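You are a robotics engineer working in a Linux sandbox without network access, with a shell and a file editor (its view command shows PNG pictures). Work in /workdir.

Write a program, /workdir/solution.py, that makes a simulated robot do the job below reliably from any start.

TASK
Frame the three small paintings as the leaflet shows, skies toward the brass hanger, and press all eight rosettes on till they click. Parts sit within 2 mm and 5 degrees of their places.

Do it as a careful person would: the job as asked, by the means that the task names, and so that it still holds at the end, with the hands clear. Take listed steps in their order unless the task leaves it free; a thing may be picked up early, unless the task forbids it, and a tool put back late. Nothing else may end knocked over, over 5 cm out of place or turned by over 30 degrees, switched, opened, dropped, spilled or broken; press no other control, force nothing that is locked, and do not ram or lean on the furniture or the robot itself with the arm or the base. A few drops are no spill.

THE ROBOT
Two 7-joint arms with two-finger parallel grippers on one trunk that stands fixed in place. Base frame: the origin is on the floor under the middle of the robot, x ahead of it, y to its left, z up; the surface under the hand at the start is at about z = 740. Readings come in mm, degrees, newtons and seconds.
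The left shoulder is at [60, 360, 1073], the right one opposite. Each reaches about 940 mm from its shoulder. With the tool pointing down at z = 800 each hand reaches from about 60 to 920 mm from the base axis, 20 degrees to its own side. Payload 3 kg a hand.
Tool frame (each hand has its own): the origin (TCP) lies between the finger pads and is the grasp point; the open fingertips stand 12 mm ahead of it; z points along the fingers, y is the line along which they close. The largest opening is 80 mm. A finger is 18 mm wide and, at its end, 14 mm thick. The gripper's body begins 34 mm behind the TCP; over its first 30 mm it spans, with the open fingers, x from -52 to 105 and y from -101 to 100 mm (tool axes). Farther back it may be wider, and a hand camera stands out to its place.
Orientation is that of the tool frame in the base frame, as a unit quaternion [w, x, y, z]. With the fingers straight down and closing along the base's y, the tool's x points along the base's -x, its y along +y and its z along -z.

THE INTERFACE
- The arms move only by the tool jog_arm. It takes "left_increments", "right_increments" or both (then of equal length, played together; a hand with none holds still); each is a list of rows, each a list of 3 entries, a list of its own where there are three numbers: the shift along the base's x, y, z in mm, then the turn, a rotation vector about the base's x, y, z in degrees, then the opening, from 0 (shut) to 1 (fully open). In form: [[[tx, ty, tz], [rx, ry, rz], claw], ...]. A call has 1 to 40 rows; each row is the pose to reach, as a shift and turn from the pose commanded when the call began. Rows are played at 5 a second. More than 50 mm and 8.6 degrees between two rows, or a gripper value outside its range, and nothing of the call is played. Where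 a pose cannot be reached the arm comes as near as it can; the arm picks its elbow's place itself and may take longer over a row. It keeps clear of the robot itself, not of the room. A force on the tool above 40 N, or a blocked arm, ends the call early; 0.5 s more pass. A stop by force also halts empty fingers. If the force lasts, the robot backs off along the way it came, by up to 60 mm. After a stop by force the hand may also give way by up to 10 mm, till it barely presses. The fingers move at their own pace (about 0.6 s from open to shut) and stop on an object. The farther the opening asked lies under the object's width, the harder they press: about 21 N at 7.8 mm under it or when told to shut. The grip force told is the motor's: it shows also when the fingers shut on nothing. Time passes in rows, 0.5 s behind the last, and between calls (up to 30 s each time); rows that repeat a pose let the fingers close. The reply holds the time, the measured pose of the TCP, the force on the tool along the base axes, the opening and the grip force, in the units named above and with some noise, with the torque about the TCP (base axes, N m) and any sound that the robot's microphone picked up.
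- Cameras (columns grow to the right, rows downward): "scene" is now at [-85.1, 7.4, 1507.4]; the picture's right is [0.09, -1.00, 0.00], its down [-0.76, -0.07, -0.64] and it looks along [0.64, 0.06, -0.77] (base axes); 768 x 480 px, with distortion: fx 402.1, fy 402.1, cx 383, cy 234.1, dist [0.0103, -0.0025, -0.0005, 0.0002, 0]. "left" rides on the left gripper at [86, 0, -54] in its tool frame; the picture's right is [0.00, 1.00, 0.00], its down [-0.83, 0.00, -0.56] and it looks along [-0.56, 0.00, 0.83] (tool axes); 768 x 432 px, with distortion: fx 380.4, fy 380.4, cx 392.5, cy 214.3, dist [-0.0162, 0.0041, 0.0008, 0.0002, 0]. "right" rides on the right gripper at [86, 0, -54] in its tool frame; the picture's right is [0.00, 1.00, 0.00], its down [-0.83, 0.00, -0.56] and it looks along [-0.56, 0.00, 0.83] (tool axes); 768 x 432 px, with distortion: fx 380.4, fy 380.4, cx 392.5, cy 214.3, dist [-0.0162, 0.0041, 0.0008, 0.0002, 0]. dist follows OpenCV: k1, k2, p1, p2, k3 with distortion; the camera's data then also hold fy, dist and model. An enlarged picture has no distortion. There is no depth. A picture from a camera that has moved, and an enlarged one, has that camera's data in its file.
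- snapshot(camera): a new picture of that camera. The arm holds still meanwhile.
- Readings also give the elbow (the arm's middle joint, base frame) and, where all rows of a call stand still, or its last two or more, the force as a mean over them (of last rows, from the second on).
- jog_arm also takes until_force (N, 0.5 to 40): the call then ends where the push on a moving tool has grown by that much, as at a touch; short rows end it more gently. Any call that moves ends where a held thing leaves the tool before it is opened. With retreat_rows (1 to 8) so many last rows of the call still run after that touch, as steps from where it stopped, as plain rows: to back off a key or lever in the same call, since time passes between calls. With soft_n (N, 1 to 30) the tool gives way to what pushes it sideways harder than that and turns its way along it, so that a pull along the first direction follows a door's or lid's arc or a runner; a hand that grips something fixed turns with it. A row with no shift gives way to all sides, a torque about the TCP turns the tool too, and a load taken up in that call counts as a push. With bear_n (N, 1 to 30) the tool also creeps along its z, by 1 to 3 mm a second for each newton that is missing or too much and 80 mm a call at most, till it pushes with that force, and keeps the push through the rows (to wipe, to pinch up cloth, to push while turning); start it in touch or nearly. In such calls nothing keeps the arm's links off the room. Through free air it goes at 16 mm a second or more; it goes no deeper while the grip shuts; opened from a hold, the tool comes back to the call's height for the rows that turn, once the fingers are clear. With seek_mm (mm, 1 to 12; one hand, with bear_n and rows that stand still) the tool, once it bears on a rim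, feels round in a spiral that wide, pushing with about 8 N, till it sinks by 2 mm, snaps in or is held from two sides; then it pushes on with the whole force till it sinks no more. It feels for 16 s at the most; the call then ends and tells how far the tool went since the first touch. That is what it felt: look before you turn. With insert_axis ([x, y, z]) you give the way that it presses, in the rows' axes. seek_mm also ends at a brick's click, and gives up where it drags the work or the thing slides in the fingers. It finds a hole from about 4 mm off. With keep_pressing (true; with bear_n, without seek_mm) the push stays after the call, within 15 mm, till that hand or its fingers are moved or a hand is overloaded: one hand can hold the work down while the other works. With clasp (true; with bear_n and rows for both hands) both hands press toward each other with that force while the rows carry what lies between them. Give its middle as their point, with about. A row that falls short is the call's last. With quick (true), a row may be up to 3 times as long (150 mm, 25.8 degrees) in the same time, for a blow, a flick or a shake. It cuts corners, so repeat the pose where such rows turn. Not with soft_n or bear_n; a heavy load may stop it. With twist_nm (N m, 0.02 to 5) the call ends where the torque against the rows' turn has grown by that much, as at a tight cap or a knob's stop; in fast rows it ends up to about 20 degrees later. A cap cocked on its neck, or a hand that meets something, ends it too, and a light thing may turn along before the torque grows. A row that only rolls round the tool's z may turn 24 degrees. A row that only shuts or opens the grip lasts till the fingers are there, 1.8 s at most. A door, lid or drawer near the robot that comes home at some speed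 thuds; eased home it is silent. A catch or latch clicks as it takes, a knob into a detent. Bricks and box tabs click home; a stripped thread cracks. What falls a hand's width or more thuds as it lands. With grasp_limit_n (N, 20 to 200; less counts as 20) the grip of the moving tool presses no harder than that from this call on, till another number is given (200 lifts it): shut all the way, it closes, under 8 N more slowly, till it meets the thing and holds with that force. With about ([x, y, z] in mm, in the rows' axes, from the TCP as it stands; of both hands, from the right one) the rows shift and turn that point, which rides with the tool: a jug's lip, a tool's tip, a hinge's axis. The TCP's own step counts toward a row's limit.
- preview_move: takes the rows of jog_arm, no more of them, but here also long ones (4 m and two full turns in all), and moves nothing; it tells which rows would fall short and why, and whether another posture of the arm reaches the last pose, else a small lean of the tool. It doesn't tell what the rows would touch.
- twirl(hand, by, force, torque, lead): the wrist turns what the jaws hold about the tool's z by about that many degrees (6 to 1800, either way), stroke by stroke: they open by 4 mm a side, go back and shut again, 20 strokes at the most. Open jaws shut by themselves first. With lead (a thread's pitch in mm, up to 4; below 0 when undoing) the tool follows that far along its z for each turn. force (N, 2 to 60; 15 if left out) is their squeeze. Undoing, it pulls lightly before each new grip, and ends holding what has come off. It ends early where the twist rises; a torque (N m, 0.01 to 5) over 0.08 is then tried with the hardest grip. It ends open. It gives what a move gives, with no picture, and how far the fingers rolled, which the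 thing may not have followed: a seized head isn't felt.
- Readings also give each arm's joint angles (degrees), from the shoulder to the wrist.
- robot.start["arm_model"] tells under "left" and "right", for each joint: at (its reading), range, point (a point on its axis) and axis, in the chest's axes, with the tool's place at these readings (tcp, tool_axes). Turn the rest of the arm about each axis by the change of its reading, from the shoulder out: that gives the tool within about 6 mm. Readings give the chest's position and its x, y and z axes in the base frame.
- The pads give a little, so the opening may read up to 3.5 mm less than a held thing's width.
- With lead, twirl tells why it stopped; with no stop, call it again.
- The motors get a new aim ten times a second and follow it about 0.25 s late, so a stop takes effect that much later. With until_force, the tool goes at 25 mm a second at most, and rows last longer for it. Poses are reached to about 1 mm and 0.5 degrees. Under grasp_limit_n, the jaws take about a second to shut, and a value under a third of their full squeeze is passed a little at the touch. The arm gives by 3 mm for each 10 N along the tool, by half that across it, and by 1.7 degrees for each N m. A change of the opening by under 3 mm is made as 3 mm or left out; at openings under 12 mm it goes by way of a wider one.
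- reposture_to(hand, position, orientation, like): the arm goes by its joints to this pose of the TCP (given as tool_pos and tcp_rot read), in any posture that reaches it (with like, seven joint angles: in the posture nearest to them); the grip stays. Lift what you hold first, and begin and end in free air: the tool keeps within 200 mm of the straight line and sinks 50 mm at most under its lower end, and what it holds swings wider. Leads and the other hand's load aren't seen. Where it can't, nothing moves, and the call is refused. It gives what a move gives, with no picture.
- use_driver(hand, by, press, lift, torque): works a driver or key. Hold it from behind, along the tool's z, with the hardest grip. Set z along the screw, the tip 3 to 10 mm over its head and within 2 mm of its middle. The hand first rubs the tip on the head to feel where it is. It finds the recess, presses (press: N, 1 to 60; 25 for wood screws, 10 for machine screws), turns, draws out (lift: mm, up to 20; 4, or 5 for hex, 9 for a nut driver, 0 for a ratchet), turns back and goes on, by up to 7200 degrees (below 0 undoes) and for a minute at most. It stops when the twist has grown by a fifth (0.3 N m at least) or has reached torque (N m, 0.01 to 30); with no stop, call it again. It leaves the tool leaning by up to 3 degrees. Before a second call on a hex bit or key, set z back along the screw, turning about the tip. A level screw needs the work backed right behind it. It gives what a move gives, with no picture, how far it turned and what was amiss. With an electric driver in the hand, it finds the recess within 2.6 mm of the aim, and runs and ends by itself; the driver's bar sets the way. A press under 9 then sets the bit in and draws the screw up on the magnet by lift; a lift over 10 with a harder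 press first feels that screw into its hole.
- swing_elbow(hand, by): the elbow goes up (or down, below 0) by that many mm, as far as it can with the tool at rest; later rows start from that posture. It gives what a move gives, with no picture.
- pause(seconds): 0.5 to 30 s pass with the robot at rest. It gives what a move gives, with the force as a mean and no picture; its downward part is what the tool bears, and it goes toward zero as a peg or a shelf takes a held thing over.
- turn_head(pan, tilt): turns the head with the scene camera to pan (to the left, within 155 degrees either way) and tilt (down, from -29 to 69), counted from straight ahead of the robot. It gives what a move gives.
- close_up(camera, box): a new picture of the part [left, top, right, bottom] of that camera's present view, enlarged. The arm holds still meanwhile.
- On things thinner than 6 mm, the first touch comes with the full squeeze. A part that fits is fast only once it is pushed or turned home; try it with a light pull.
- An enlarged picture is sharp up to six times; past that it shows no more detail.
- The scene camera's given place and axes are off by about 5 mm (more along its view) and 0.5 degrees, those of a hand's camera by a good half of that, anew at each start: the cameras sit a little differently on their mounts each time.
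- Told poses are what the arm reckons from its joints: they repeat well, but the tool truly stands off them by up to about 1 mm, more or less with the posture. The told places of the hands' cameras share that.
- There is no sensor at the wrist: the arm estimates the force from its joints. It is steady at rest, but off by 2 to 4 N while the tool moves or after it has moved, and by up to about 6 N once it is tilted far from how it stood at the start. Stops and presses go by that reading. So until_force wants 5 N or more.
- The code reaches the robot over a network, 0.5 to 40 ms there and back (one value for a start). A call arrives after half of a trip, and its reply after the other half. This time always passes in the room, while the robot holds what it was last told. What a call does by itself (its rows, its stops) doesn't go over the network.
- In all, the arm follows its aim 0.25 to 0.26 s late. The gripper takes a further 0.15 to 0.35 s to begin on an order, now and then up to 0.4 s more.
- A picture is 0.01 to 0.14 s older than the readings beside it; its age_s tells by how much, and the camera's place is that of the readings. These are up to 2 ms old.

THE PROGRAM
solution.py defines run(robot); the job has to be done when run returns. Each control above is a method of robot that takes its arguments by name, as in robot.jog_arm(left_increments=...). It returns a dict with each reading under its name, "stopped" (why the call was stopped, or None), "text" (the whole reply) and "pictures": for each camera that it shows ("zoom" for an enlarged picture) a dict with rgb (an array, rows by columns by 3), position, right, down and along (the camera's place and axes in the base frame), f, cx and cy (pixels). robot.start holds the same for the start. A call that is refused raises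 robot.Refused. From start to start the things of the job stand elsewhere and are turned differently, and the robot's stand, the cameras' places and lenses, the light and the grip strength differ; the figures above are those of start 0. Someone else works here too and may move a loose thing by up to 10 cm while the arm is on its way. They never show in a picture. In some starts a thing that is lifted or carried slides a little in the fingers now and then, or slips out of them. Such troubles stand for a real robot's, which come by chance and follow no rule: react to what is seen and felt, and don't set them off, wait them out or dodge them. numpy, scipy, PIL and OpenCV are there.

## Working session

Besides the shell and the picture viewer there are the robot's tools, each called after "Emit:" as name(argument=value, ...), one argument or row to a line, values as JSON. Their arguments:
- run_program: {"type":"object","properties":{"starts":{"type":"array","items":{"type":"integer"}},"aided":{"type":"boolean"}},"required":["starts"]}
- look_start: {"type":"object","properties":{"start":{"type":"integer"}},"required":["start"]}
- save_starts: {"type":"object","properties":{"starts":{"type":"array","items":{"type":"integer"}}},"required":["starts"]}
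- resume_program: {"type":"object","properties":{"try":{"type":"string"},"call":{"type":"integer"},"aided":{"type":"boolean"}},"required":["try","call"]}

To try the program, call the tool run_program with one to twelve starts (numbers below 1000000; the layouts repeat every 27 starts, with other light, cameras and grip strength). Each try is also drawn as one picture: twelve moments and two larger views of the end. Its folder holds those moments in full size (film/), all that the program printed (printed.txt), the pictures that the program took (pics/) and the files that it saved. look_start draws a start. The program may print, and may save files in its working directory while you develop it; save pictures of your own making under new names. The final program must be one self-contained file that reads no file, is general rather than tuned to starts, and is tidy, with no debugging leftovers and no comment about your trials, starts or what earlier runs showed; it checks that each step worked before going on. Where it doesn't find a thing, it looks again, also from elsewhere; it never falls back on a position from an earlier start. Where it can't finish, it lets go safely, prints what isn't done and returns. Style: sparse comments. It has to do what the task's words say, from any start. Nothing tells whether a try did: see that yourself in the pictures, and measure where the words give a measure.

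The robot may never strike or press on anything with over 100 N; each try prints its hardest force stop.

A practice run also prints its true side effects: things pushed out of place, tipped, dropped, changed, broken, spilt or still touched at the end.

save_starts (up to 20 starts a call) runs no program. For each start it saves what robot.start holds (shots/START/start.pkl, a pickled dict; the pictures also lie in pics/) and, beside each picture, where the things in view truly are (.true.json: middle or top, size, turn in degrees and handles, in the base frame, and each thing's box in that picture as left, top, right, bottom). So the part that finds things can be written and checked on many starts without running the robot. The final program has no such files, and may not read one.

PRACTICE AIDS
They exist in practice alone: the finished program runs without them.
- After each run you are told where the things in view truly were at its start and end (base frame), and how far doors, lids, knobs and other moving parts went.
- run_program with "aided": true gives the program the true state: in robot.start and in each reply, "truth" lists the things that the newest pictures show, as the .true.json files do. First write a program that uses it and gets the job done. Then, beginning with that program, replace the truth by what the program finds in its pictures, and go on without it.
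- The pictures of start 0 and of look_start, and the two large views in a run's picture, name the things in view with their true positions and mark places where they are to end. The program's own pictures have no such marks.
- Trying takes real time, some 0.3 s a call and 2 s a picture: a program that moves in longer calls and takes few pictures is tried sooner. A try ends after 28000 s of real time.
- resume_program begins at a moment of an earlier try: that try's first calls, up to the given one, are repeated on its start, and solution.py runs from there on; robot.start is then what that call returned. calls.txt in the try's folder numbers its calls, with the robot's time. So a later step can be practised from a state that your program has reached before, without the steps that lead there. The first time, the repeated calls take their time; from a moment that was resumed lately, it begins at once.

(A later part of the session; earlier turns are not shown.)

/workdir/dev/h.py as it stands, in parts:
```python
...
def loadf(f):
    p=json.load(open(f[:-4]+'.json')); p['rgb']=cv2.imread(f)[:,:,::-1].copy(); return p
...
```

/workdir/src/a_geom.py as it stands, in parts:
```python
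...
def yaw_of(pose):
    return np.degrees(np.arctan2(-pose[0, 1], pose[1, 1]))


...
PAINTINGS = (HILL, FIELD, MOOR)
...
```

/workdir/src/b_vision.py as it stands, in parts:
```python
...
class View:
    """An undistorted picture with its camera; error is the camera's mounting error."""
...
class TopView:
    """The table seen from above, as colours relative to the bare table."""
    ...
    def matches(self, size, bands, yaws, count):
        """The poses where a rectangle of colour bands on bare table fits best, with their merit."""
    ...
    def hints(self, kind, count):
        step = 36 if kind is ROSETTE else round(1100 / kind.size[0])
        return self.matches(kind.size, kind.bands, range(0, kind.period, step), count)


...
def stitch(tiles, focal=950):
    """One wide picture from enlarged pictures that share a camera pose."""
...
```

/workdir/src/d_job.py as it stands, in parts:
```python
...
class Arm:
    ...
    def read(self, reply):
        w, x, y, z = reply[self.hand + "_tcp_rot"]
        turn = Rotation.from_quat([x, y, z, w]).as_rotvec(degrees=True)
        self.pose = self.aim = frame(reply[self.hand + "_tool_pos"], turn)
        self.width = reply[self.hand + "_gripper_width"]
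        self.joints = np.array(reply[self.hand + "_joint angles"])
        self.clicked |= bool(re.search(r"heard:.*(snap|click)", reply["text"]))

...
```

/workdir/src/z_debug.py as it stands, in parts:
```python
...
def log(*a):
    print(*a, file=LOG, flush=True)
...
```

```bash
cd /workdir && sed -n 1,360p src/d_job.py
```

```text
# ---------------------------------------------------------------- the robot

class Setback(Exception):
    """A step did not work."""


class Arm:
    def __init__(self, robot, hand):
        self.robot, self.hand = robot, hand
        self.error = SAME
        self.held = self.rest_joints = self.view = None
        self.clicked = False
        self.read(robot.start)
        self.opening = min(80, self.width)

    def read(self, reply):
        w, x, y, z = reply[self.hand + "_tcp_rot"]
        turn = Rotation.from_quat([x, y, z, w]).as_rotvec(degrees=True)
        self.pose = self.aim = frame(reply[self.hand + "_tool_pos"], turn)
        self.width = reply[self.hand + "_gripper_width"]
        self.joints = np.array(reply[self.hand + "_joint angles"])
        self.clicked |= bool(re.search(r"heard:.*(snap|click)", reply["text"]))

    def is_empty(self):
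        return self.width < 9

    def play(self, poses, **options):
        """Go through the poses, one a row; tells whether a touch ended the move."""
        for first in range(0, len(poses), 26):
            batch = poses[first:first + 26]
            rows = [[(pose - self.aim)[:3, 3].tolist(), turn_of(pose @ inv(self.aim)).tolist(), self.opening / 80]
                    for pose in batch]
            reply = self.robot.jog_arm(**{self.hand + "_increments": rows}, **options)
            self.read(reply)
            if self.held and self.is_empty():
                raise Setback(f"the {self.held.shape.name} slipped out of the fingers")
            if reply["stopped"] and options:
                return True
            distance, angle = gap(self.pose, batch[-1])
            if reply["stopped"] or distance > 10 or angle > 2.5:
                raise Setback(f"the {self.hand} arm did not get there: {reply['stopped']}")
            if options:
                self.aim = batch[-1]
        return False

    def move(self, *goals, step=30, **options):
        poses = [self.pose]
        for goal in goals:
            poses += between(self.hand, poses[-1], goal, step)
        return self.play(poses[1:] + poses[-1:], **options)

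    def lift(self, by, **options):
        return self.move(raised(self.pose, by), **options)

    def press(self, *depths):
        """Press down harder and harder until there is a click."""
        for depth in depths:
            if not self.clicked:
                self.play([raised(self.pose, -depth * share) for share in (0.4, 0.6, 0.8, 0.9, 1, 1, 1, 0, 0)],
                          until_force=28)

    def sink(self, goal, top, bottom, sway):
        """Go down to a pose, swaying to all sides between two heights over it so as not to snag."""
        phases = np.arange(2 * (top - bottom)) * np.pi / 3
        sways = [flat(*sway * np.sin(a) * np.array([np.cos(0.3 * a), np.sin(0.3 * a)]), top - 0.5 * k) @ goal
                 for k, a in enumerate(phases)]
        return (self.move(raised(goal, top), step=3.5, until_force=9) or self.play(sways, until_force=14)
                or self.move(raised(goal, -1), step=2.5, until_force=9))

    def set_jaws(self, opening):
        self.opening = min(80, opening)
        try:
            self.play([self.pose] * 3)
        except Setback:     # a jolt of the jaws can trip the force stop
            self.play([self.pose] * 3)

    def let_go(self):
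        self.held = None
        self.set_jaws(self.width + RELEASE + 1)

    def leave(self, held, rub=False):
        """Let go, rise and shut the fingers. A light part may cling to a pad unless it is rubbed off."""
        self.let_go()
        if rub:
            self.lift(-2.5, until_force=8)
        self.lift(45)
        self.set_jaws(0)
        if not self.is_empty():
            self.held = held
            raise Setback(f"the {held.shape.name} clings to a finger")

    def travel(self, goal, terrain):
        """Go to a pose over the terrain; the way down is the caller's."""
        points = gripper_points(round(max(self.width, 0 if self.held else self.opening)))
        if self.held:
            points = np.vstack([points, apply(self.held.pose, skin(self.held.shape.bulk, 4, 0)),
                                apply(self.held.pose, self.held.shape.hull)])
        self.move(*route(self.hand, self.pose, goal, points, terrain))

    def rise(self):
        """Draw the empty hand up and away from the work."""
        if self.opening == 0 and not self.is_empty():
            self.let_go()
        if self.pose[2, 3] < 855:
            self.lift(860 - self.pose[2, 3])
        self.opening = 80

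    def park(self, terrain):
        goal = flat(350, 650 * SIDE[self.hand], 1000) @ DOWN
        if gap(self.pose, goal)[0] > 20:
            with suppress(Setback):
                self.rise()
                self.travel(goal, terrain)
        if self.rest_joints is None:
            self.rest_joints = self.joints
        elif np.abs(self.joints - self.rest_joints).max() > 12:
            self.read(self.robot.reposture_to(hand=self.hand, position=goal[:3, 3].tolist(),
                                              orientation=[0, 0, 1, 0], like=self.rest_joints.tolist()))

    def look(self):
        self.view = View(self.robot.snapshot(camera=self.hand)["pictures"][self.hand], self.error)
        return self.view

    def look_from(self, pose, terrain):
        self.opening = 80
        self.travel(pose, terrain)
        return self.look()

    def look_closely(self, point, zoom):
        """An enlarged picture about a point, after look() at the same pose."""
        half = np.divide(self.view.size, 2 * zoom)
        centre = np.clip(self.view.project(point), half, self.view.size - half)
        reply = self.robot.close_up(camera=self.hand, box=[*(centre - half).tolist(), *(centre + half).tolist()])
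        return View(reply["pictures"]["zoom"], self.error)

    def fingers(self):
        return [Thing(make_fingers(self.width), self.pose)]

    def load(self):
        return Thing(self.held.shape, self.pose @ self.held.pose)

    def measure_load(self, view, others, play=0.7):
        """Find how the held part sits in the fingers; a larger slide needs better evidence."""
        kind, load, blockers = self.held.shape, self.load(), [*self.fingers(), *others]
        if kind is ROSETTE:
            view = self.look_closely(middle(load), 3)
        pivot = (apply(inv(load.pose), self.pose[:3, 3])[0], 0, kind.size[2] - 4)
        fits = []
        for handicap, spread in ((0, (0.2,) * 6), (0.1, (5, play, 2, play, 3, play)),
                                 (0.22, (14, 3, 5, 3, 10, 4)), (0.25, (30, 3, 8, 3, 20, 4))):
            if all(support < 0.9 - 1.5 * handicap for _, support in fits):
                spread = (*spread[:5], 19) if kind is ROSETTE else spread
                pose, support = locate_one(view, load, spread, blockers, pivot)
                fits.append((pose, support - handicap))
        if is_tipped(load):
            fits += [(pose, support - 0.15) for pose, support in locate_fallen(view, load, blockers)]
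        pose, support = max(fits, key=lambda fit: fit[1])
        if support < 0.25:
            raise Setback(f"the {kind.name} cannot be made out in the fingers")
        self.held = Thing(kind, inv(self.pose) @ pose)

    def centre_camera(self):
        """A held part lies midway between the fingers; what the camera shows beside that is its error."""
        pinch = (apply(inv(self.held.pose), (0, 0, 0))[0], 0, self.held.shape.size[2] - 4)
        shift = np.clip(-0.5 * apply(self.held.pose, pinch)[1], -0.7, 0.7)
        self.error = flat(shift) @ self.error
        self.held = self.held._replace(pose=flat(y=shift) @ self.held.pose)


# ---------------------------------------------------------------- the job

# Heights over the seat: where a part meets the frame, where it may snag, and where it counts as in.
FITS = {LONG_RAIL: (25.5, 8, 2.6), SHORT_RAIL: (18, 13, 2.6), ROSETTE: (7.5, 0, 3.8),
        **dict.fromkeys(PAINTINGS, (3, 0, 1.8))}
PATIENCE = 14


class Job:
    def __init__(self, robot):
        self.robot = robot
        self.arms = {hand: Arm(robot, hand) for hand in SIDE}
        self.scene_error = SAME
        self.board = self.leaflet = None
        self.slots, self.placed, self.loose = [], [], []
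        self.clicks = 0
        self.refined = []       # parts as a hand's camera measured them
        self.examined = []      # parts that only a hand's camera made out
        self.suspect = None     # the last part whose place came into doubt
        self.wary = False
        self.before = None      # the last top view in which no part was missing
        self.tried = []

    # -- what stands where

    def on_board(self, things):
        return [Thing(shape, self.board @ pose) for shape, pose in things]

    def fixtures(self):
        things = [Thing(LEAFLET_BULK, self.leaflet)] if self.leaflet is not None else []
        if self.board is not None:
            things += self.on_board([Thing(BOARD, SAME), Thing(CLEATS, SAME), *self.placed])
        return things

    def terrain(self, without=None):
        return Terrain(self.fixtures() + [part for part in self.loose if part is not without])

    def open_slots(self):
        return [slot for slot in self.slots if not any(slot is done for done in self.placed)]

    def missing(self):
        return Counter(slot.shape for slot in self.open_slots()) - Counter(part.shape for part in self.loose)

    def is_known(self, part, eye):
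        """Whether a known part lies just where an eye would see this one."""
        return any(same_place(other, part._replace(pose=along_ray(eye, middle(part), middle(other)[2]) @ part.pose))
                   for other in self.loose + self.on_board(self.placed))

    def is_hidden(self, part, view):
        return share_shown(view, part, [LEAFLET_CARD._replace(pose=self.leaflet @ LEAFLET_CARD.pose)]) < 0.7

    def forget(self, part):
        for parts in (self.loose, self.refined, self.examined):
            parts[:] = [other for other in parts if not same_place(other, part)]

    # -- looking

    def park(self, but=None):
        for arm in self.arms.values():
            if arm is not but:
                arm.park(self.terrain())

    def scene_picture(self, points):
        wide = View(self.robot.start["pictures"]["scene"], self.scene_error)
        pixels = np.clip(wide.project(points), 0, np.subtract(wide.size, 1))
        reply = self.robot.close_up(camera="scene", box=[*pixels.min(0).tolist(), *pixels.max(0).tolist()])
        return reply["pictures"]["zoom"]

    def table_view(self):
        self.park()
        return View(stitch([self.scene_picture(corners(box((255, 1035), span, (TABLE, TABLE + 18))))
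                            for span in ((70, 770), (-640, 110))]), self.scene_error)

    def overviews(self):
        """The table as the hands' cameras see it from high up."""
        for arm, (x, y, turn) in itertools.product(self.arms.values(), ((680, 200, 45), (720, 100, -30))):
            self.park(but=arm)
            yield arm.look_from(vantage(arm.hand, (x, y * SIDE[arm.hand], TABLE), 330, turn), self.terrain())

    def survey(self):
        """Find all loose parts. While one is in doubt, whatever is new is left to a hand's camera."""
        top = TopView(self.table_view())
        top.blank(self.fixtures() + self.examined, 2)
        earlier, self.loose = self.loose, list(self.examined)
        self.loose += [next((known for known in self.refined if same_place(known, part)), part)
                       for part in find_parts(top, self.missing())
                       if not self.wary or any(same_place(old, part) for old in earlier)]
        self.wary = False
        for kind in sorted(self.missing().elements(), key=lambda kind: -kind.size[0]):
            buried = [part for part in earlier if part.shape is kind and self.is_buried(part)]
            self.loose += buried[:1]
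            if not buried:
                any(self.examine(*guess) for guess in self.guesses(kind, top))
        if not self.missing():
            self.before = top
        self.park()

    def doubt(self, part):
        self.forget(part)
        self.suspect, self.wary = part, True

    def is_buried(self, part):
        """Whether a fallen part may hide one that was seen before."""
        return (not any(same_place(part, other) for other in self.loose)
                and any(overlap(part, other, 8) for other in self.loose if not lies_flat(other)))

    def guesses(self, kind, top):
        """Where a missing part may lie, the likeliest first, each with the eye that saw it there."""
        if self.before:
            news = top.changes(self.before)
            news.blank(self.loose + self.on_board(slot for slot in self.placed if slot.shape is kind), 0)
            yield from ((Thing(kind, pose), top.view.eye) for pose, _ in news.hints(kind, 2))
        if self.suspect and self.suspect.shape is kind:
            yield self.suspect, middle(self.suspect) + (0, 0, 1000)
        for top in itertools.chain([top], map(TopView, self.overviews())):
            top.blank(self.fixtures() + self.loose, 2)
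            yield from ((Thing(kind, pose), top.view.eye) for pose, _ in top.hints(kind, 3))

    def examine(self, guess, eye):
        """Look from nearby for a part, however it lies; tells whether it is there."""
        def plausible(part):
            return (terrain.bears(part) and not self.is_known(part, arm.view.eye)
                    and (kind is not ROSETTE or is_brass(arm.view, middle(part))))

        kind, terrain = guess.shape, self.terrain()
        starts = [Thing(kind, along_ray(eye, middle(guess), TABLE + kind.size[2] / 2 + z) @ guess.pose)
                  for z in (2, 17, 32)]
        arm = self.arms["left" if middle(guess)[1] > 0 else "right"]
        self.park(but=arm)
        for turn in (45, -30):
            view = arm.look_from(vantage(arm.hand, middle(starts[1]), 90, turn), terrain)
            blockers = arm.fingers() + self.loose + self.on_board(self.placed)
            part, support = likeliest(view, starts, blockers, plausible)
            if support > 0.45:
                view = arm.look_closely(middle(part), 3) if kind is ROSETTE else view
                part, support = likeliest(view, [part], blockers, plausible)
            if support > 0.62:
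                self.examined.append(settle(part, view.eye))
                self.loose.append(self.examined[-1])
                return True
        return False

    # -- getting ready

    def find_board(self):
        for view in itertools.chain([self.table_view()], self.overviews()):
            fits = [locate_one(view, Thing(BOARD, pose), (14, 14, 15, 0.5, 0.5, 6))
                    for pose, _ in TopView(view).matches((130, 255), [PINE], range(-90, 90, 6), 4)]
            pose, support = max(fits, key=lambda fit: fit[1], default=(None, 0))
            if support > 0.5:
                self.board = level(pose)
                return
        raise Setback("the backing board was not found")

    def find_leaflet(self):
        """Note where the leaflet stands, and read the order of the paintings from it."""
        self.park()
        behind = flat(*self.board[:3, 3], wrap(yaw_of(self.board), 180))
        picture = self.scene_picture(apply(behind, corners(box((120, 420), 310, (0, 270)))))
        for view in itertools.chain([View(picture, self.scene_error)], self.overviews()):
            fits = [locate_one(view, Thing(LEAFLET, behind @ flat(x, y)), (35, 45, 3, 0.5, 1, 9))
                    for x in (160, 215) for y in (-70, 0, 70)]
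            pose, support = max(fits, key=lambda fit: fit[1])
            if support > 0.45:
                self.leaflet = level(pose)
                return read_leaflet(view, pose)
        raise Setback("the leaflet was not found")

    def calibrate_hand(self, arm):
        """Look at the board from three sides to learn how the hand's camera is mounted."""
        self.park(but=arm)
        sightings, terrain = [], self.terrain()
        for turn in (75, 0, -75):
            view = arm.look_from(vantage(arm.hand, self.board[:3, 3], 160, turn), terrain)
            seen, support = locate_one(view, Thing(BOARD, self.board), (25, 25, 14, 0.6, 0.6, 2), arm.fingers())
            if support > 0.6:
                sightings.append((view, seen))
        if len(sightings) < 2:
            raise Setback(f"the {arm.hand} camera did not find the board")
        board, arm.error = calibrate(sightings, self.board, (30, 30, 3), (2.5, 2.5, 5, 0.3, 0.3, 0.3))
        return board

    def calibrate_head(self):
        view = self.table_view()
        seen, support = locate_one(view, Thing(BOARD, self.board), (25, 25, 15, 0.5, 0.5, 2))
        if support < 0.5:
            raise Setback("the head camera did not find the board")
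        _, self.scene_error = calibrate([(view, seen)], self.board, (0.01,) * 3, (4, 4, 9, 0.5, 0.5, 0.5))
        self.board = self.board @ flat(yaw=hanger_turn(view, seen))

    def prepare(self):
```

```bash
cd /workdir && sed -n 361,720p src/d_job.py; cat src/z_debug.py
```

```text
        self.find_board()
        self.find_leaflet()
        self.board = level(np.mean([self.calibrate_hand(arm) for arm in self.arms.values()], axis=0))
        self.calibrate_head()
        self.slots = [Thing(kind, flat(0, y, 6)) for kind, y in zip(self.find_leaflet(), (75, 0, -75))]
        self.slots += [Thing(LONG_RAIL, flat(x, 0, 9, 90)) for x in (50, -50)]
        self.slots += [Thing(SHORT_RAIL, flat(0, y, 9)) for _, y in PINS[::2]]
        self.slots += [Thing(ROSETTE, flat(x, y, 27)) for x, y in PINS]

    # -- choosing the next move

    def dislike(self, hand, pose):
        """Extra cost of a grasp that was tried before or that needs a long turn of the wrist."""
        turn = abs(sum(wrist_twist(hand, pose)) - sum(wrist_twist(hand, self.arms[hand].pose)))
        return turn / 400 + 1.5 * sum(np.all(np.less(gap(pose, other), 9)) for other in self.tried)

    def free_spots(self, kind, terrain):
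        """Clear places on the table, with costs that are low where both hands reach well."""
        rails = self.on_board(slot for slot in self.slots if slot.shape in RAILS)
        sole = skin(kind.bulk, 10, 0)
        spots, clear = [], []
        for x, y, yaw in itertools.product(range(355, 790, 25), range(-425, 520, 25), range(0, kind.period, 45)):
            far = sum(max(0, norm((x, y) - shoulder(hand)[:2]) - 720) for hand in SIDE)
            spots.append((far / 25 + norm((x, y) - self.board[:2, 3]) / 300, Thing(kind, flat(x, y, TABLE, yaw))))
        for cost, spot in sorted(spots, key=lambda entry: entry[0]):
            if len(clear) < 60 and terrain.clearance(spot.pose, sole, 21) > -1:
                if not any(overlap(spot, rail, 30) for rail in rails):
                    clear.append((cost + 2 * (terrain.clearance(spot.pose, sole, 32) < -1), spot))
        return sorted(clear, key=lambda entry: entry[0])

    def plan_aside(self, part, hands=SIDE):
        """Bring a part to lie upright where there is room."""
        kind, terrain = part.shape, self.terrain(part)
        spots, means = self.free_spots(kind, terrain), (terrain, hands, self.dislike)
        plan = NO_PLAN
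        if not is_tipped(part):
            plan = best_plan("set_aside", part, grasps(part, *means), spots, terrain)._replace(slot=None)
        elif kind in RAILS and tipping(part) > 135:
            plan = plan_flip(part, tipped_grasps(part, kind.spots[-2:], *means), spots, terrain)
        elif kind in RAILS:
            plan = plan_roll(part, *means)
        if plan.cost == np.inf and not lies_flat(part):
            plan = plan_turn(part, tipped_grasps(part, kind.spots, *means), spots, terrain)
        return plan if plan.cost < (14 if lies_flat(part) else 40) else cheapest([plan, plan_drag(part, *means)])

    def plan_fit(self, part, slots, hands=SIDE):
        terrain = self.terrain(part)
        options = [(cost, slot, seat) for cost, slot in slots for seat in self.on_board([slot])
                   if slot.shape is part.shape
                   and not any(in_the_way(seat, other) for other in self.loose if other is not part)]
        plan = best_plan("fit", part, grasps(part, terrain, hands, self.dislike),
                         [(cost, seat) for cost, _, seat in options], terrain)
        return plan._replace(slot=next((slot for _, slot, seat in options if seat is plan.slot), None))

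    def choose(self):
        """The next move: right a fallen part, clear the frame's way, fit a part or make it easier to take."""
        plan = cheapest(self.plan_aside(part) for part in self.loose if not lies_flat(part))
        if plan.cost < np.inf:
            return plan
        kind = self.open_slots()[0].shape
        kinds = PAINTINGS if kind in PAINTINGS else (kind,)
        slots = [slot for slot in self.open_slots() if slot.shape in kinds]
        seats = self.on_board(slots)
        parts = [part for part in self.loose if part.shape in kinds and lies_flat(part)]
        if not parts:
            raise Setback(f"there is no {kind.name} within reach")
        obstacles = [part for part in self.loose
                     if part.shape not in kinds and any(in_the_way(seat, part) for seat in seats)]
        if not obstacles:
            bare = Terrain(self.fixtures())
            least = [min(cost + best_goal(hand, grip, seat, bare)[0] for hand in SIDE for cost, grip in grips(kind))
                     for seat in seats]
            supply = np.mean([part.pose[1, 3] for part in parts])
            costs = [-abs(seat.pose[1, 3] - supply) / 400 - easiest for seat, easiest in zip(seats, least)]
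            plan = cheapest(self.plan_fit(part, list(zip(costs, slots))) for part in parts)
            if plan.cost < 5:
                return plan
        plan = cheapest(map(self.plan_aside, obstacles or parts))
        if plan.cost == np.inf:
            raise Setback(f"the {(obstacles or parts)[0].shape.name} cannot be gripped")
        return plan

    # -- handling

    def inspect(self, arm, view, part):
        """Measure a part and its neighbours with the hand's camera."""
        found = None
        for other in [other for other in self.loose if overlap(part, other, 45)]:
            rest = [thing for thing in self.loose if thing is not other]
            seen, support = relocate(view, other, 13, arm.fingers() + rest + self.on_board(self.placed))
            seen = settle(seen, view.eye)
            sure = other is not part or any(same_place(other, known) for known in self.examined)
            if self.is_hidden(other, view):
                found = other if other is part and sure else found
            elif support > (0.5 if sure else 0.58 if other.shape is ROSETTE else 0.72):
                if lies_flat(seen) or not lies_flat(other):
                    self.loose = [*rest, seen]
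                    self.refined.insert(0, seen)
                    found = seen if other is part else found
        if found is None:
            raise Setback(f"the {part.shape.name} does not lie as it seemed to")
        return found

    def approach(self, arm, plan):
        """Bring the open fingers over a part, and plan anew with what the hand's camera shows."""
        view = arm.look_from(plan.grasp.pose @ flat(z=-70), self.terrain())
        part, hands = self.inspect(arm, view, plan.part), [arm.hand]
        plan = self.plan_fit(part, [(0, plan.slot)], hands) if plan.slot else self.plan_aside(part, hands)
        if plan.cost == np.inf:
            raise Setback(f"the {part.shape.name} needs another grip")
        arm.opening = min(80, plan.grasp.opening or 40)
        arm.travel(raised(plan.grasp.pose, 20), self.terrain())
        arm.move(raised(plan.grasp.pose, 20), until_force=8)
        view = arm.look()
        if self.is_hidden(part, view):
            return plan
        seen, support = relocate(view, part, 8, arm.fingers() + self.on_board(self.placed))
        shift = apply(along_ray(view.eye, middle(seen), middle(part)[2]), middle(seen)) - middle(part)
        if support < 0.45 or norm(shift) > 5:
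            raise Setback(f"the {part.shape.name} is not where it was")
        return plan._replace(grasp=plan.grasp._replace(pose=frame(shift) @ plan.grasp.pose))

    def pick(self, arm, plan):
        part, kind, grasp = plan.part, plan.part.shape, plan.grasp
        arm.move(raised(grasp.pose, 16), grasp.pose, step=4, until_force=7)
        if gap(arm.pose, grasp.pose)[0] > 3:
            raise Setback(f"the fingers met something beside the {kind.name}")
        arm.set_jaws(0)
        under, over = (10, 6 if kind in RAILS else 1.5) if is_tipped(part) else (3.5, 1.5)
        if not -under < arm.width - kind.size[1] < over:
            arm.set_jaws(grasp.opening)
            raise Setback(f"the fingers did not close on the {kind.name} alone")
        arm.held = Thing(kind, inv(grasp.grip))
        arm.lift(12, step=6)
        try:
            arm.measure_load(arm.look(), self.on_board(self.placed), play=2)
            if lies_flat(part) and gap(arm.held.pose, inv(grasp.grip))[0] > 8 + kind.size[0] / 40:
                raise Setback(f"the {kind.name} lies askew in the fingers")
        except Setback:
            arm.move(grasp.pose, until_force=6)
            arm.leave(arm.held)
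            raise
        if lies_flat(part):
            arm.centre_camera()

    def drag(self, arm, plan):
        arm.set_jaws(plan.grasp.opening)
        arm.move(raised(plan.grasp.pose, 7), until_force=7)
        arm.move(raised(plan.grasp.pose, -5), step=2, until_force=6)
        pressing = raised(arm.pose, -2.5)
        arm.move(pressing, plan.goal @ pressing, step=5, until_force=18)
        arm.lift(20)

    def roll(self, arm, plan):
        arm.set_jaws(0)
        if not arm.move(plan.grasp.pose, step=4, until_force=7):
            arm.move(plan.goal @ plan.grasp.pose, step=3, until_force=12)
        arm.lift(25)

    def flip(self, arm, plan):
        poses = swing(plan.goal, arm.held.shape, inv(arm.held.pose))
        arm.travel(raised(poses[0], 10), self.terrain())
        self.doubt(Thing(arm.held.shape, plan.goal))
        arm.held = None
        arm.move(*poses, step=8, until_force=25)
        arm.let_go()

    def set_aside(self, arm, plan=None):
        """Put the held part on a free spot, as nearly upright as the grip allows."""
        load, terrain = arm.load(), self.terrain()
        ways = [Grasp(0, arm.hand, arm.pose, None, inv(arm.held.pose))]
        spots = self.free_spots(load.shape, terrain)
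        plan = NO_PLAN if is_tipped(load) else best_plan("set_aside", load, ways, spots, terrain)
        if plan.cost == np.inf:
            plan = plan_turn(load, ways, spots, terrain)
        if plan.cost == np.inf:
            raise Setback(f"there is no room for the {load.shape.name}")
        tool = plan.goal @ inv(arm.held.pose)
        arm.travel(raised(tool, 12), terrain)
        arm.move(raised(tool, -1), until_force=6)
        load = arm.load()
        arm.leave(arm.held, rub=load.shape is ROSETTE)
        self.loose.append(load)
        if is_tipped(load):
            self.doubt(load)

    def measure_board(self, arm, view):
        blockers = arm.fingers() + ([arm.load()] if arm.held else [])
        group = [Thing(BOARD, SAME), *self.placed]
        pose, support = locate(view, group, self.board, (4, 4, 1.2, 0.3, 0.3, 1), blockers)
        if support < 0.5:
            wider = locate(view, group, self.board, (10, 10, 6, 2, 2, 3), blockers)
            pose, support = wider if wider[1] > support + 0.1 else (pose, support)
        if support < 0.35:
            raise Setback("the frame cannot be made out")
        self.board = level(pose) if pose[2, 3] < TABLE + 3 else pose
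        return pose

    def sight(self, arm, twin):
        """The seat of the held part as the hand's camera sees it, and how the part's rim lies against it."""
        view = arm.look()
        arm.measure_load(view, self.on_board([Thing(BOARD, SAME), *self.placed]))
        seat = turned_like(self.measure_board(arm, view) @ twin, arm.load())
        return seat, rim_miss(seat, arm.load())

    def line_up(self, arm, twin, height):
        """Bring the held part to a height right over its seat, by sight."""
        seat = self.board @ twin
        arm.travel(raised(seat, height) @ inv(arm.held.pose), self.terrain())
        for _ in range(4):
            if arm.move(raised(seat, height) @ inv(arm.held.pose), until_force=8):
                arm.lift(10)
            seat, miss = self.sight(arm, twin)
            if norm(miss[:, :2], axis=1).max() < 1 and np.ptp(miss[:, 2]) < 2:
                break
        return seat

    def lower(self, arm, twin):
        """Set the held part on its seat; tells whether it went in."""
        entry, top, allowed = FITS[arm.held.shape]
        seat = self.line_up(arm, twin, entry + 6)
        arm.move(raised(seat, entry + 3) @ inv(arm.held.pose), until_force=8)
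        for sway in (1.5, 2.5):
            arm.sink(seat @ inv(arm.held.pose), top, allowed - 1, sway)
            if arm.held.shape is ROSETTE and arm.clicked:
                return True
            seen, miss = self.sight(arm, twin)
            if miss[:, 2].max() < allowed:
                return True
            top = miss[:, 2].max() + 1.5
            seat = seen @ level(inv(seen) @ arm.load().pose, 0)
            arm.move(raised(seat, top) @ inv(arm.held.pose), step=3)
        arm.lift(entry + 6 - top, step=6)
        return False

    def fit(self, arm, plan):
        slot, twin = plan.slot, inv(self.board) @ plan.goal
        arm.clicked = False
        if not any(self.lower(arm, twin) for _ in range(3)):
            raise Setback(f"the {slot.shape.name} does not go in")
        held, arm.held = arm.held, None
        self.placed.append(slot)
        try:
            self.snap_on(arm, held) if slot.shape is ROSETTE else arm.leave(held)
            if not arm.clicked:
                self.check(arm, slot.shape, twin)
        except Setback:
            if arm.held or not arm.clicked:
                self.placed.pop()
                self.doubt(Thing(slot.shape, self.board @ twin))
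            raise
        finally:
            self.clicks += arm.clicked and not arm.held

    def snap_on(self, arm, held):
        """Press a rosette home: first as it is held, then with the shut fingertips."""
        crown = apply(arm.pose @ held.pose, (0, 0, ROSETTE.size[2]))
        tool = frame(crown - apply(arm.pose, (0, 0, 12))) @ arm.pose
        arm.press(15)
        arm.leave(held)
        if not arm.clicked:
            arm.move(raised(tool, 6), raised(tool, -3), step=3, until_force=8)
            arm.press(13, 17, 21)
            arm.lift(35)

    def check(self, arm, kind, twin):
        """See that the last part sits on its seat with the hand off."""
        arm.opening = 80
        arm.lift(15, step=6)
        view = arm.look()
        seat = self.measure_board(arm, view) @ twin
        blockers = arm.fingers() + self.on_board(self.placed[:-1])
        pose, support = locate_one(view, Thing(kind, seat), (3, 3, 4, 2, 2, 19 if kind is ROSETTE else 2), blockers)
        miss = rim_miss(seat, Thing(kind, pose))
        if support < 0.55 or norm(miss[:, :2], axis=1).max() > 2 or miss[:, 2].max() > 2.2:
            raise Setback(f"the {kind.name} does not sit right")

    # -- the whole

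    def empty_hands(self):
        for arm in self.arms.values():
            if arm.held:
                arm.read(self.robot.pause(seconds=1))
            if arm.held and arm.is_empty():
                self.doubt(arm.load())
                arm.held = None
            elif arm.held:
                self.set_aside(arm)

    def step(self):
        self.empty_hands()
        self.survey()
        plan = self.choose()
        arm = self.arms[plan.grasp.hand]
        try:
            plan = self.approach(arm, plan)
            if plan.grasp.grip is not None:
                self.pick(arm, plan)
        except Setback:
            self.tried.append(plan.grasp.pose)
            self.doubt(plan.part)
            raise
        self.forget(plan.part)
        if not arm.held:
            self.tried.append(plan.grasp.pose)
            self.doubt(plan.part)
        getattr(self, plan.act)(arm, plan)

    def withdraw(self):
        troubles = Setback, self.robot.Refused
        with suppress(*troubles):
            self.empty_hands()
        for arm in self.arms.values():
            with suppress(*troubles):
                if arm.held:
                    arm.move(raised(arm.pose, TABLE + 13 - arm.pose[2, 3]), until_force=6)
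                    arm.let_go()
            with suppress(*troubles):
                arm.park(self.terrain())

    def work(self):
        idle = 0
        while idle < PATIENCE and (self.open_slots() or not self.slots):
            done = len(self.placed)
            try:
                self.step() if self.slots else self.prepare()
            except (Setback, self.robot.Refused) as trouble:
                self.note(trouble)
            idle = 0 if len(self.placed) > done else idle + 1
        self.withdraw()

    def note(self, trouble):
        print("Setback:", trouble)

    def report(self):
        undone = [f"{count} x {kind.name} not fitted"
                  for kind, count in Counter(slot.shape for slot in self.open_slots()).items()]
        silent = sum(slot.shape is ROSETTE for slot in self.placed) - self.clicks
        undone += [f"{silent} x rosette not clicked"] * bool(silent)
        undone += ["the frame and its leaflet were not made out"] * (not self.slots)
        print("Not done: " + ", ".join(undone) if undone else "The frame is assembled.")


def run(robot):
    job = Job(robot)
    job.work()
    job.report()


# ======== debug ========
import time, traceback, sys, os, pickle
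np.set_printoptions(precision=2, suppress=True, linewidth=220)
LOG = open('log.txt', 'w')
DBG = dict(truth=[], n=0, pic=0, img=0)
def log(*a):
    print(*a, file=LOG, flush=True)
def p6(T): return np.r_[T[:3, 3], turn_of(T)]
def true_near(name, pos):
    c = [t for t in DBG['truth'] if name.split()[0] in t['name']]
    if not c: return ''
    t = min(c, key=lambda t: norm(np.array(t['centre'][:2]) - pos[:2]))
    return 'truth %s yaw %s tilt %s z %s' % (t['centre'], t['yaw'], t['tilt'], t['foot_top_z'])
class Spy:
    def __init__(s, robot): s.r = robot; s.start = robot.start; s.Refused = robot.Refused
    def __getattr__(s, name):
        def call(**kw):
            DBG['n'] += 1
            r = getattr(s.r, name)(**kw)
            if r.get('truth'):
                DBG['truth'] = r['truth']
                pickle.dump((DBG['n'], r['truth']), TRUTHLOG); TRUTHLOG.flush()
            extra = [l[:230] for l in r['text'].split('\n') if not l.startswith(('left', 'right', 'chest', 'head', 'time', 'stop'))]
            if name in ('snapshot', 'close_up'):
                DBG['last_pic'] = DBG['n']
                return r
            h = kw.get('hand') or ('left' if 'left_increments' in kw else 'right')
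            opts = {k: v for k, v in kw.items() if not k.endswith('increments') and name == 'jog_arm'}
            rows = kw.get(h + '_increments', [[0, 0, 0]])
            log('  #%d %s %s n%d' % (DBG['n'], name[:4], h[0], len(rows)), np.array(rows[-1][0]), opts or '', '->', r[h + '_tool_pos'], 'w', r[h + '_gripper_width'], 'F', r[h + '_force'], 't', r['time'], r['stopped'] or '', *extra)
            return r
        return call
_locate = locate
def locate(view, group, pose, spread, blockers=()):
    out, q = _locate(view, group, pose, spread, blockers)
    caller = [f.name for f in traceback.extract_stack()[-5:-1] if f.name not in ('locate_one', '<listcomp>', 'relocate')][-1]
    if caller not in ('find_parts', 'locate_fallen'):
        name = getattr(group[0].shape, 'name', 'board' if group[0].shape is BOARD else 'leaflet')
        at = out @ group[0].pose
        DBG['img'] += 1
        log('    fit%d %s %s q %.2f d' % (DBG['img'], caller, name, q), p6(inv(pose) @ out), 'at', np.r_[at[:3, 3], yaw_of(at)], true_near(name, at[:3, 3]) if caller in ('inspect', 'check', 'approach') else '')
        if name != 'leaflet':
            im = np.ascontiguousarray((np.clip(view.rgb / 255, 0, 1) ** .75 * 255).astype('u1')[:, :, ::-1])
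            P, D = visible_edges(view, group, out, blockers)
            for u, v in view.project(P, out): im[int(round(v)), int(round(u))] = (0, 255, 0)
            cv2.imwrite('fit%03d.jpg' % DBG['img'], im, [1, 88])
            pickle.dump(dict(call=DBG['last_pic'], told=view.told, cam=view.pose, lens=view.lens, name=name, pose=pose, spread=spread, out=out), FITLOG); FITLOG.flush()
    return out, q
FITLOG = open('fits.pkl', 'wb'); TRUTHLOG = open('truth.pkl', 'wb')
def spy(cls, name, show=None):
    f = getattr(cls, name)
    def g(s, *a, **k):
        t0 = time.time(); r = f(s, *a, **k)
        if show: log(name, show(s, r, *a), '(%.1fs)' % (time.time() - t0))
        return r
    setattr(cls, name, g)
def show_part(p):
    return '%s at %s tip %.0f foot %.1f' % (p.shape.name, np.r_[middle(p), heading(p)], tipping(p), foot_height(p) - TABLE)
def show_plan(s, p, *a):
    return '%s %s -> %s cost %.1f %s tool %s open %.0f grip %s' % (p.act.upper(), show_part(p.part), (p.slot.pose if p.slot else p.goal)[:2, 3], p.cost, p.grasp.hand, np.r_[p.grasp.pose[:3, 3], yaw_of(p.grasp.pose)], p.grasp.opening, turn_of(p.grasp.pose @ DOWN) if p.grasp.grip is None else np.r_[p.grasp.grip[0, 3], p.grasp.grip[2, 3], 180 - lean_of(p.grasp.grip)])
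spy(Job, 'choose', show_plan); spy(Job, 'approach', show_plan)
spy(Job, 'examine', lambda s, r, g, eye: '%s guess %s -> %s %s' % (g.shape.name, np.r_[middle(g), heading(g)], r and show_part(s.examined[-1]), true_near(g.shape.name, middle(g))))
def save_fit(view, group, out, blockers):
    DBG['img'] += 1
    im = np.ascontiguousarray((np.clip(view.rgb / 255, 0, 1) ** .75 * 255).astype('u1')[:, :, ::-1])
    P, D = visible_edges(view, group, out, blockers)
    for u, v in view.project(P, out): im[int(round(v)), int(round(u))] = (0, 255, 0)
    cv2.imwrite('fit%03d.jpg' % DBG['img'], im, [1, 88])
_likeliest = likeliest
def likeliest(view, starts, blockers, terrain):
    t0 = time.time()
    part, q = _likeliest(view, starts, blockers, terrain)
    if part: save_fit(view, [Thing(part.shape, SAME)], part.pose, blockers)
    log('    fit%d likeliest #%d q %.2f' % (DBG['img'], DBG['last_pic'], q), part and show_part(part), '%.1fs' % (time.time() - t0))
    return part, q
spy(Job, 'survey', lambda s, r: '%d loose of %d, %d examined' % (len(s.loose), len(s.open_slots()), len(s.examined)))
spy(Job, 'calibrate_head', lambda s, r: 'scene error %s' % p6(s.scene_error))
spy(Job, 'prepare', lambda s, r: (p6(s.board), p6(inv(s.board) @ s.leaflet), [k.shape.name for k in s.slots[:3]], [p6(a.error) for a in s.arms.values()]))
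spy(Arm, 'measure_load', lambda s, r, *a: 'tool in part %s tip %.0f' % (p6(inv(s.held.pose) @ DOWN), tipping(s.load())))
spy(Job, 'sight', lambda s, r, arm, *a: '%s xy %.2f top %.2f' % (p6(inv(r[0]) @ arm.load().pose), norm(r[1][:, :2], axis=1).max(), r[1][:, 2].max()))
Job.note = lambda s, t: (log('SETBACK', t), print(DBG['n'], t))
_run = run
def run(robot):
    t0 = time.time()
    try: _run(Spy(robot))
    except Exception: log(traceback.format_exc()); print('EXC', traceback.format_exc()[-200:])
    log('END %.0fs calls %d' % (time.time() - t0, DBG['n']))
```

```bash
cd /workdir && ls dev exp; ls runs | tail -30; cat dev/h.py; cat dev/ed.py; cat dev/st.py; ls runs/028_start19 | head -20; ls runs/028_start19/pics | head; df -h /workdir | tail -1
```

```text
dev:
base.py
base2.py
ed.py
ev.sh
h.py
h0.py
lg.sh
m.py
mb.py
ml.py
mont.py
st.py
t1.py
t2.py
t3.py
t4.py
t5.py
t6.py
t7.py
t8.py
tr.py
u1.py
u10.py
u11.py
u12.py
u13.py
u14.py
u2.py
u3.py
u4.py
u5.py
u6.py
u7.py
u8.py
u9.py
v1.py
w1.py

exp:
base.py
e1.py
e2.py
e20.py
e21.py
e22.py
e23.py
e24.py
e3.py
e4.py
tmp.py
016_start5
016_start6
016_start8
017_start1
017_start2
017_start6
018_start1
018_start7
019_start2
019_start7
019_start9
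020_start7
021_start7
022_start7
023_start12
023_start14
023_start15
023_start16
023_start17
023_start18
025_start17
026_start17
027_start17
028_start19
028_start20
028_start21
028_start23
028_start24
028_start25
028_start26
import sys,json,glob,time,os
src=''.join(open(f).read() for f in sorted(glob.glob('/workdir/src/[a-y]_*.py')))
exec(compile(src,'core','exec'))
np.set_printoptions(precision=2,suppress=True,linewidth=200)
def loadf(f):
    p=json.load(open(f[:-4]+'.json')); p['rgb']=cv2.imread(f)[:,:,::-1].copy(); return p
def load(run,i):
    run=glob.glob(f'/workdir/runs/{run}*')[0] if not os.path.isdir(f'/workdir/runs/{run}') else f'/workdir/runs/{run}'
    return loadf(sorted(glob.glob(f'{run}/pics/{int(i):03d}_*.png'))[0])
def draw(view,items,blockers=(),gamma=.75,up=1):
    im=np.ascontiguousarray((np.clip(view.rgb/255,0,1)**gamma*255).astype('u1')[:,:,::-1])
    if up!=1: im=cv2.resize(im,None,fx=up,fy=up,interpolation=cv2.INTER_CUBIC)
    for k,(group,pose) in enumerate(items):
        P,D=visible_edges(view,group,pose,blockers)
        for u,v in (view.project(P,pose)+.5)*up-.5: im[int(round(v)),int(round(u))]=[(0,255,0),(255,255,0),(255,0,255)][k%3]
    return im
def mont(I,cols,name='/workdir/tmp/a.png'):
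    h=max(i.shape[0] for i in I); w=max(i.shape[1] for i in I)
    I=[cv2.copyMakeBorder(i,0,h-i.shape[0],0,w-i.shape[1],0) for i in I]
    while len(I)%cols: I.append(I[0]*0)
    cv2.imwrite(name,np.vstack([np.hstack(I[j:j+cols]) for j in range(0,len(I),cols)]))
def p6(T): return np.r_[T[:3,3],turn_of(T)]
def kind_of(t):
    n=t['name']
    return HILL if 'hill' in n else FIELD if 'field' in n else MOOR if 'moor' in n else LONG_RAIL if 'long' in n else SHORT_RAIL if 'short' in n else ROSETTE if 'rosette' in n else None
def true_thing(t):
    k=kind_of(t); return Thing(k,flat(t['centre'][0],t['centre'][1],TABLE,t['yaw']+(90 if k in PAINTINGS else 18 if k is ROSETTE else 0)))
def alone(shape): return [Thing(shape, SAME)]
import pickle
def fits(run):
    f=open(f'/workdir/runs/{run}/fits.pkl','rb')
    while True:
        try: yield pickle.load(f)
        except EOFError: return
_J={}
def pic_of(run,d):
    if run not in _J: _J[run]=[(f,json.load(open(f))) for f in sorted(glob.glob(f'/workdir/runs/{run}/pics/*.json'))]
    c=[(abs(int(os.path.basename(f).split('_')[0])-d['call']*1.06),f) for f,j in _J[run] if 'position' in j and norm(np.array(j['position'])-d['told'][:3,3])<0.02 and abs(j['f']-d['lens'][0,0])<0.1]
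    v=View(loadf(min(c)[1][:-5]+'.png')); v.pose=d['cam']; return v
A,B,C,D,Z=['/workdir/src/'+n for n in('a_geom.py','b_vision.py','c_plan.py','d_job.py','z_debug.py')]
def sub(p, old, new):
    s=open(p).read(); assert s.count(old)==1, (s.count(old), p, old); open(p,'w').write(s.replace(old,new))
def between(p,a,b,new):
    s=open(p).read(); i=s.index(a); j=s.index(b,i); open(p,'w').write(s[:i]+new+s[j:])
import sys,glob,re,collections,numpy as np
Q=collections.defaultdict(list); D=collections.defaultdict(list)
for f in sorted(sum([glob.glob(f'/workdir/runs/{p}_*/log.txt') for p in sys.argv[1:]],[])):
    t=open(f).read()
    print(f.split('/')[-2],'snaps',t.count('heard: snap'),'U28',t.count("'until_force': 28"),'aside',len(re.findall(r'^approach.*ASIDE',t,re.M)),'drag',len(re.findall(r'^approach.*DRAG',t,re.M)),'sights',t.count('\nsight'),'heard',set(re.findall(r'heard: ([a-z ,]+)',t)), t.strip().split('\n')[-1])
    for m in re.finditer(r'fit\d+ (\w+) ([a-z ]+) q ([\d.]+) d \[([^\]]*)\]',t):
        k=(m[1],m[2].split()[-1] if 'painting' in m[2] else m[2]); Q[k].append(float(m[3])); D[k].append(np.fromstring(m[4],sep=' '))
np.set_printoptions(precision=2,suppress=True,linewidth=200)
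for k in sorted(Q):
    q=np.array(Q[k]); 
    print('%-14s %-11s n%4d'%(*k,len(q)),np.percentile(q[q>0],[0,3,10,50,90]), np.percentile(np.abs(D[k]),100,axis=0) if k[0] in('check',) else '')
calls.txt
film
film.png
fit001.jpg
fit002.jpg
fit003.jpg
fit004.jpg
fit011.jpg
fit012.jpg
fit013.jpg
fit014.jpg
fit015.jpg
fit016.jpg
fit017.jpg
fit024.jpg
fit025.jpg
fit026.jpg
fit027.jpg
fit028.jpg
fit029.jpg
000_left.json
000_left.png
000_right.json
000_right.png
000_scene.json
000_scene.png
004_zoom.json
004_zoom.png
005_zoom.json
005_zoom.png
/dev/vda        252G  5.5G   76G   7% /
```

```bash
cd /workdir && awk 'length>118 {print FILENAME": "FNR": "length}' src/[a-d]*.py; cat dev/ev.sh dev/lg.sh; python3 dev/st.py 028
```

```text
#!/bin/sh
# events: ev.sh run from to
awk -v a=$2 -v b=$3 '{ if (match($0,/^  #[0-9]+/)) n=substr($0,4,RLENGTH-3)+0; if (n>=a && n<=b) print n, $0 }' /workdir/runs/$1/log.txt | grep -E "INJECT|SETBACK|^[0-9]+ examine|^[0-9]+ approach|likeliest" | grep -v "approach FIT" | sed 's/  */ /g; s/([0-9.]*s)//; s/truth/T/; s/\(\.[0-9]\)[0-9]/\1/g' | cut -c1-${4:-170}
#!/bin/sh
# usage: lg.sh run from to   (call numbers)
awk -v a=$2 -v b=$3 '{ if (match($0,/^  #[0-9]+/)) n=substr($0,4,RLENGTH-3)+0; if (n>=a && n<=b) print }' /workdir/runs/$1/log.txt | sed -e "s/right joints allow.*\]//; s/{'until_force': \([0-9]*\)}/U\1/; s/stopped in row.*as was asked.*/TOUCH/; s/  */ /g" | cut -c1-${4:-200}
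028_start19 snaps 8 U28 8 aside 2 drag 0 sights 50 heard {'snap'} END 863s calls 598
028_start20 snaps 8 U28 8 aside 1 drag 0 sights 48 heard {'snap'} END 849s calls 564
028_start21 snaps 8 U28 9 aside 1 drag 0 sights 49 heard {'snap'} END 857s calls 587
028_start23 snaps 8 U28 9 aside 0 drag 0 sights 51 heard {'snap'} END 836s calls 556
028_start24 snaps 8 U28 8 aside 1 drag 0 sights 62 heard {'snap'} END 923s calls 618
028_start25 snaps 8 U28 8 aside 2 drag 0 sights 45 heard {'snap'} END 876s calls 597
028_start26 snaps 8 U28 7 aside 2 drag 0 sights 47 heard {'snap'} END 883s calls 604
approach       long rail   n  14 [0.85 0.87 0.9  0.94 0.97] 
approach       painting    n  21 [0.67 0.69 0.78 0.91 0.96] 
approach       rosette     n  65 [0.67 0.73 0.78 0.85 0.92] 
approach       short rail  n  30 [0.03 0.73 0.89 0.96 0.99] 
calibrate_hand board       n  42 [0.85 0.85 0.86 0.9  0.92] 
calibrate_head board       n   7 [0.82 0.82 0.83 0.85 0.87] 
check          long rail   n  14 [0.78 0.78 0.79 0.84 0.9 ] [0.26 0.07 0.33 0.21 0.13 0.09]
check          painting    n  21 [0.67 0.7  0.72 0.8  0.87] [1.51 0.63 1.08 0.38 1.03 0.57]
check          short rail  n  28 [0.7  0.73 0.78 0.86 0.91] [1.02 0.31 0.71 0.86 0.7  0.36]
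find_board     board       n  28 [0.3  0.31 0.34 0.84 0.87] 
find_leaflet   leaflet     n  84 [0.25 0.27 0.31 0.58 0.94] 
inspect        long rail   n  18 [0.84 0.84 0.85 0.9  0.94] 
inspect        painting    n  25 [0.75 0.77 0.79 0.92 0.97] 
inspect        rosette     n  85 [0.68 0.74 0.77 0.84 0.9 ] 
inspect        short rail  n  47 [0.68 0.72 0.83 0.95 0.99] 
measure_board  board       n 415 [0.55 0.61 0.71 0.82 0.89] 
measure_load   long rail   n  70 [0.47 0.76 0.85 0.91 0.94] 
measure_load   painting    n 126 [0.07 0.34 0.53 0.84 0.95] 
measure_load   rosette     n 377 [0.05 0.18 0.51 0.73 0.8 ] 
measure_load   short rail  n 122 [0.25 0.35 0.7  0.88 0.95] 
```

```bash
cd /workdir && cat > dev/w2.py <<'EOF'
exec(open('/workdir/dev/h.py').read())
import re
seen=set()
for run in sorted(glob.glob('/workdir/runs/0*_start*'))[::-1]:
    st=int(run.split('start')[1])
    if st in seen: continue
    z=sorted(glob.glob(run+'/pics/*_zoom.png'))
    if len(z)<3 or not os.path.exists(run+'/log.txt'): continue
    t=open(run+'/log.txt').read()
    if 'prepare' not in t: continue
    tiles=[loadf(f) for f in z[:2]]
    if abs(tiles[0]['position'][0]-tiles[1]['position'][0])>0.01: continue
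    seen.add(st)
    view=View(stitch(tiles))
    top=TopView(view)
    out=[]
    spots={}
    for k in PAINTINGS:
        h=top.hints(k,30)
        spots[k]=h[0]
    for k in PAINTINGS:
        pose,m=spots[k]
        yaw=yaw_of(pose)
        def near(kk,yy):
            c=[mm for p,mm in top.matches(kk.size,kk.bands,[yy-13,yy,yy+13],200) if norm(p[:2,3]-pose[:2,3])<20]
            return max(c,default=0)
        out.append('%s %.2f flip %.2f other %.2f 2nd %.2f'%(k.name[:4],m,near(k,yaw+180),max(near(kk,yaw+d) for kk in PAINTINGS if kk is not k for d in (0,180)), max([mm for p,mm in top.hints(k,30) if norm(p[:2,3]-pose[:2,3])>40],default=0)))
    print(st,' | '.join(out), 'table', np.median(view.rgb.reshape(-1,3),0).round())
EOF
timeout 560 python3 dev/w2.py
```

```text
25 hill 0.80 flip 0.00 other 0.00 2nd 0.40 | fiel 0.92 flip 0.00 other 0.00 2nd 0.72 | moor 0.86 flip 0.70 other 0.00 2nd 0.56 table [121. 108.  81.]
24 hill 0.79 flip 0.00 other 0.00 2nd 0.45 | fiel 0.90 flip 0.00 other 0.00 2nd 0.71 | moor 0.86 flip 0.69 other 0.00 2nd 0.54 table [78. 69. 53.]
23 hill 0.79 flip 0.00 other 0.00 2nd 0.47 | fiel 0.90 flip 0.00 other 0.00 2nd 0.73 | moor 0.86 flip 0.69 other 0.00 2nd 0.55 table [112.  99.  78.]
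21 hill 0.81 flip 0.41 other 0.00 2nd 0.47 | fiel 0.89 flip 0.00 other 0.00 2nd 0.72 | moor 0.87 flip 0.00 other 0.00 2nd 0.55 table [104.  86.  68.]
19 hill 0.77 flip 0.00 other 0.00 2nd 0.00 | fiel 0.87 flip 0.00 other 0.00 2nd 0.69 | moor 0.85 flip 0.00 other 0.00 2nd 0.54 table [109.  93.  72.]
18 hill 0.77 flip 0.00 other 0.00 2nd 0.43 | fiel 0.89 flip 0.00 other 0.00 2nd 0.70 | moor 0.85 flip 0.69 other 0.00 2nd 0.55 table [108.  97.  80.]
15 hill 0.81 flip 0.00 other 0.00 2nd 0.43 | fiel 0.91 flip 0.00 other 0.00 2nd 0.73 | moor 0.87 flip 0.70 other 0.00 2nd 0.75 table [110.  96.  75.]
14 hill 0.80 flip 0.00 other 0.00 2nd 0.46 | fiel 0.90 flip 0.00 other 0.00 2nd 0.73 | moor 0.86 flip 0.70 other 0.00 2nd 0.53 table [104.  84.  63.]
12 hill 0.80 flip 0.00 other 0.00 2nd 0.42 | fiel 0.91 flip 0.00 other 0.00 2nd 0.72 | moor 0.86 flip 0.71 other 0.00 2nd 0.54 table [93. 81. 63.]
9 hill 0.79 flip 0.00 other 0.00 2nd 0.46 | fiel 0.92 flip 0.00 other 0.00 2nd 0.71 | moor 0.87 flip 0.00 other 0.00 2nd 0.57 table [136. 116.  87.]
7 hill 0.83 flip 0.42 other 0.00 2nd 0.48 | fiel 0.90 flip 0.00 other 0.00 2nd 0.72 | moor 0.87 flip 0.70 other 0.00 2nd 0.53 table [93. 80. 65.]
6 hill 0.81 flip 0.00 other 0.00 2nd 0.43 | fiel 0.89 flip 0.00 other 0.00 2nd 0.72 | moor 0.86 flip 0.70 other 0.00 2nd 0.57 table [121. 103.  78.]
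2 hill 0.77 flip 0.00 other 0.00 2nd 0.48 | fiel 0.91 flip 0.00 other 0.00 2nd 0.72 | moor 0.86 flip 0.00 other 0.00 2nd 0.59 table [107.  96.  75.]
4 hill 0.77 flip 0.00 other 0.00 2nd 0.43 | fiel 0.89 flip 0.00 other 0.00 2nd 0.72 | moor 0.86 flip 0.69 other 0.00 2nd 0.75 table [146. 128. 102.]
3 hill 0.80 flip 0.00 other 0.00 2nd 0.46 | fiel 0.87 flip 0.00 other 0.00 2nd 0.72 | moor 0.82 flip 0.66 other 0.00 2nd 0.70 table [101.  84.  63.]
22 hill 0.80 flip 0.00 other 0.00 2nd 0.41 | fiel 0.90 flip 0.00 other 0.00 2nd 0.72 | moor 0.86 flip 0.69 other 0.00 2nd 0.58 table [113.  94.  73.]
13 hill 0.82 flip 0.00 other 0.00 2nd 0.42 | fiel 0.91 flip 0.00 other 0.00 2nd 0.72 | moor 0.86 flip 0.69 other 0.00 2nd 0.53 table [104.  89.  70.]
1 hill 0.80 flip 0.00 other 0.00 2nd 0.42 | fiel 0.90 flip 0.00 other 0.00 2nd 0.71 | moor 0.87 flip 0.70 other 0.00 2nd 0.57 table [121. 107.  84.]
```

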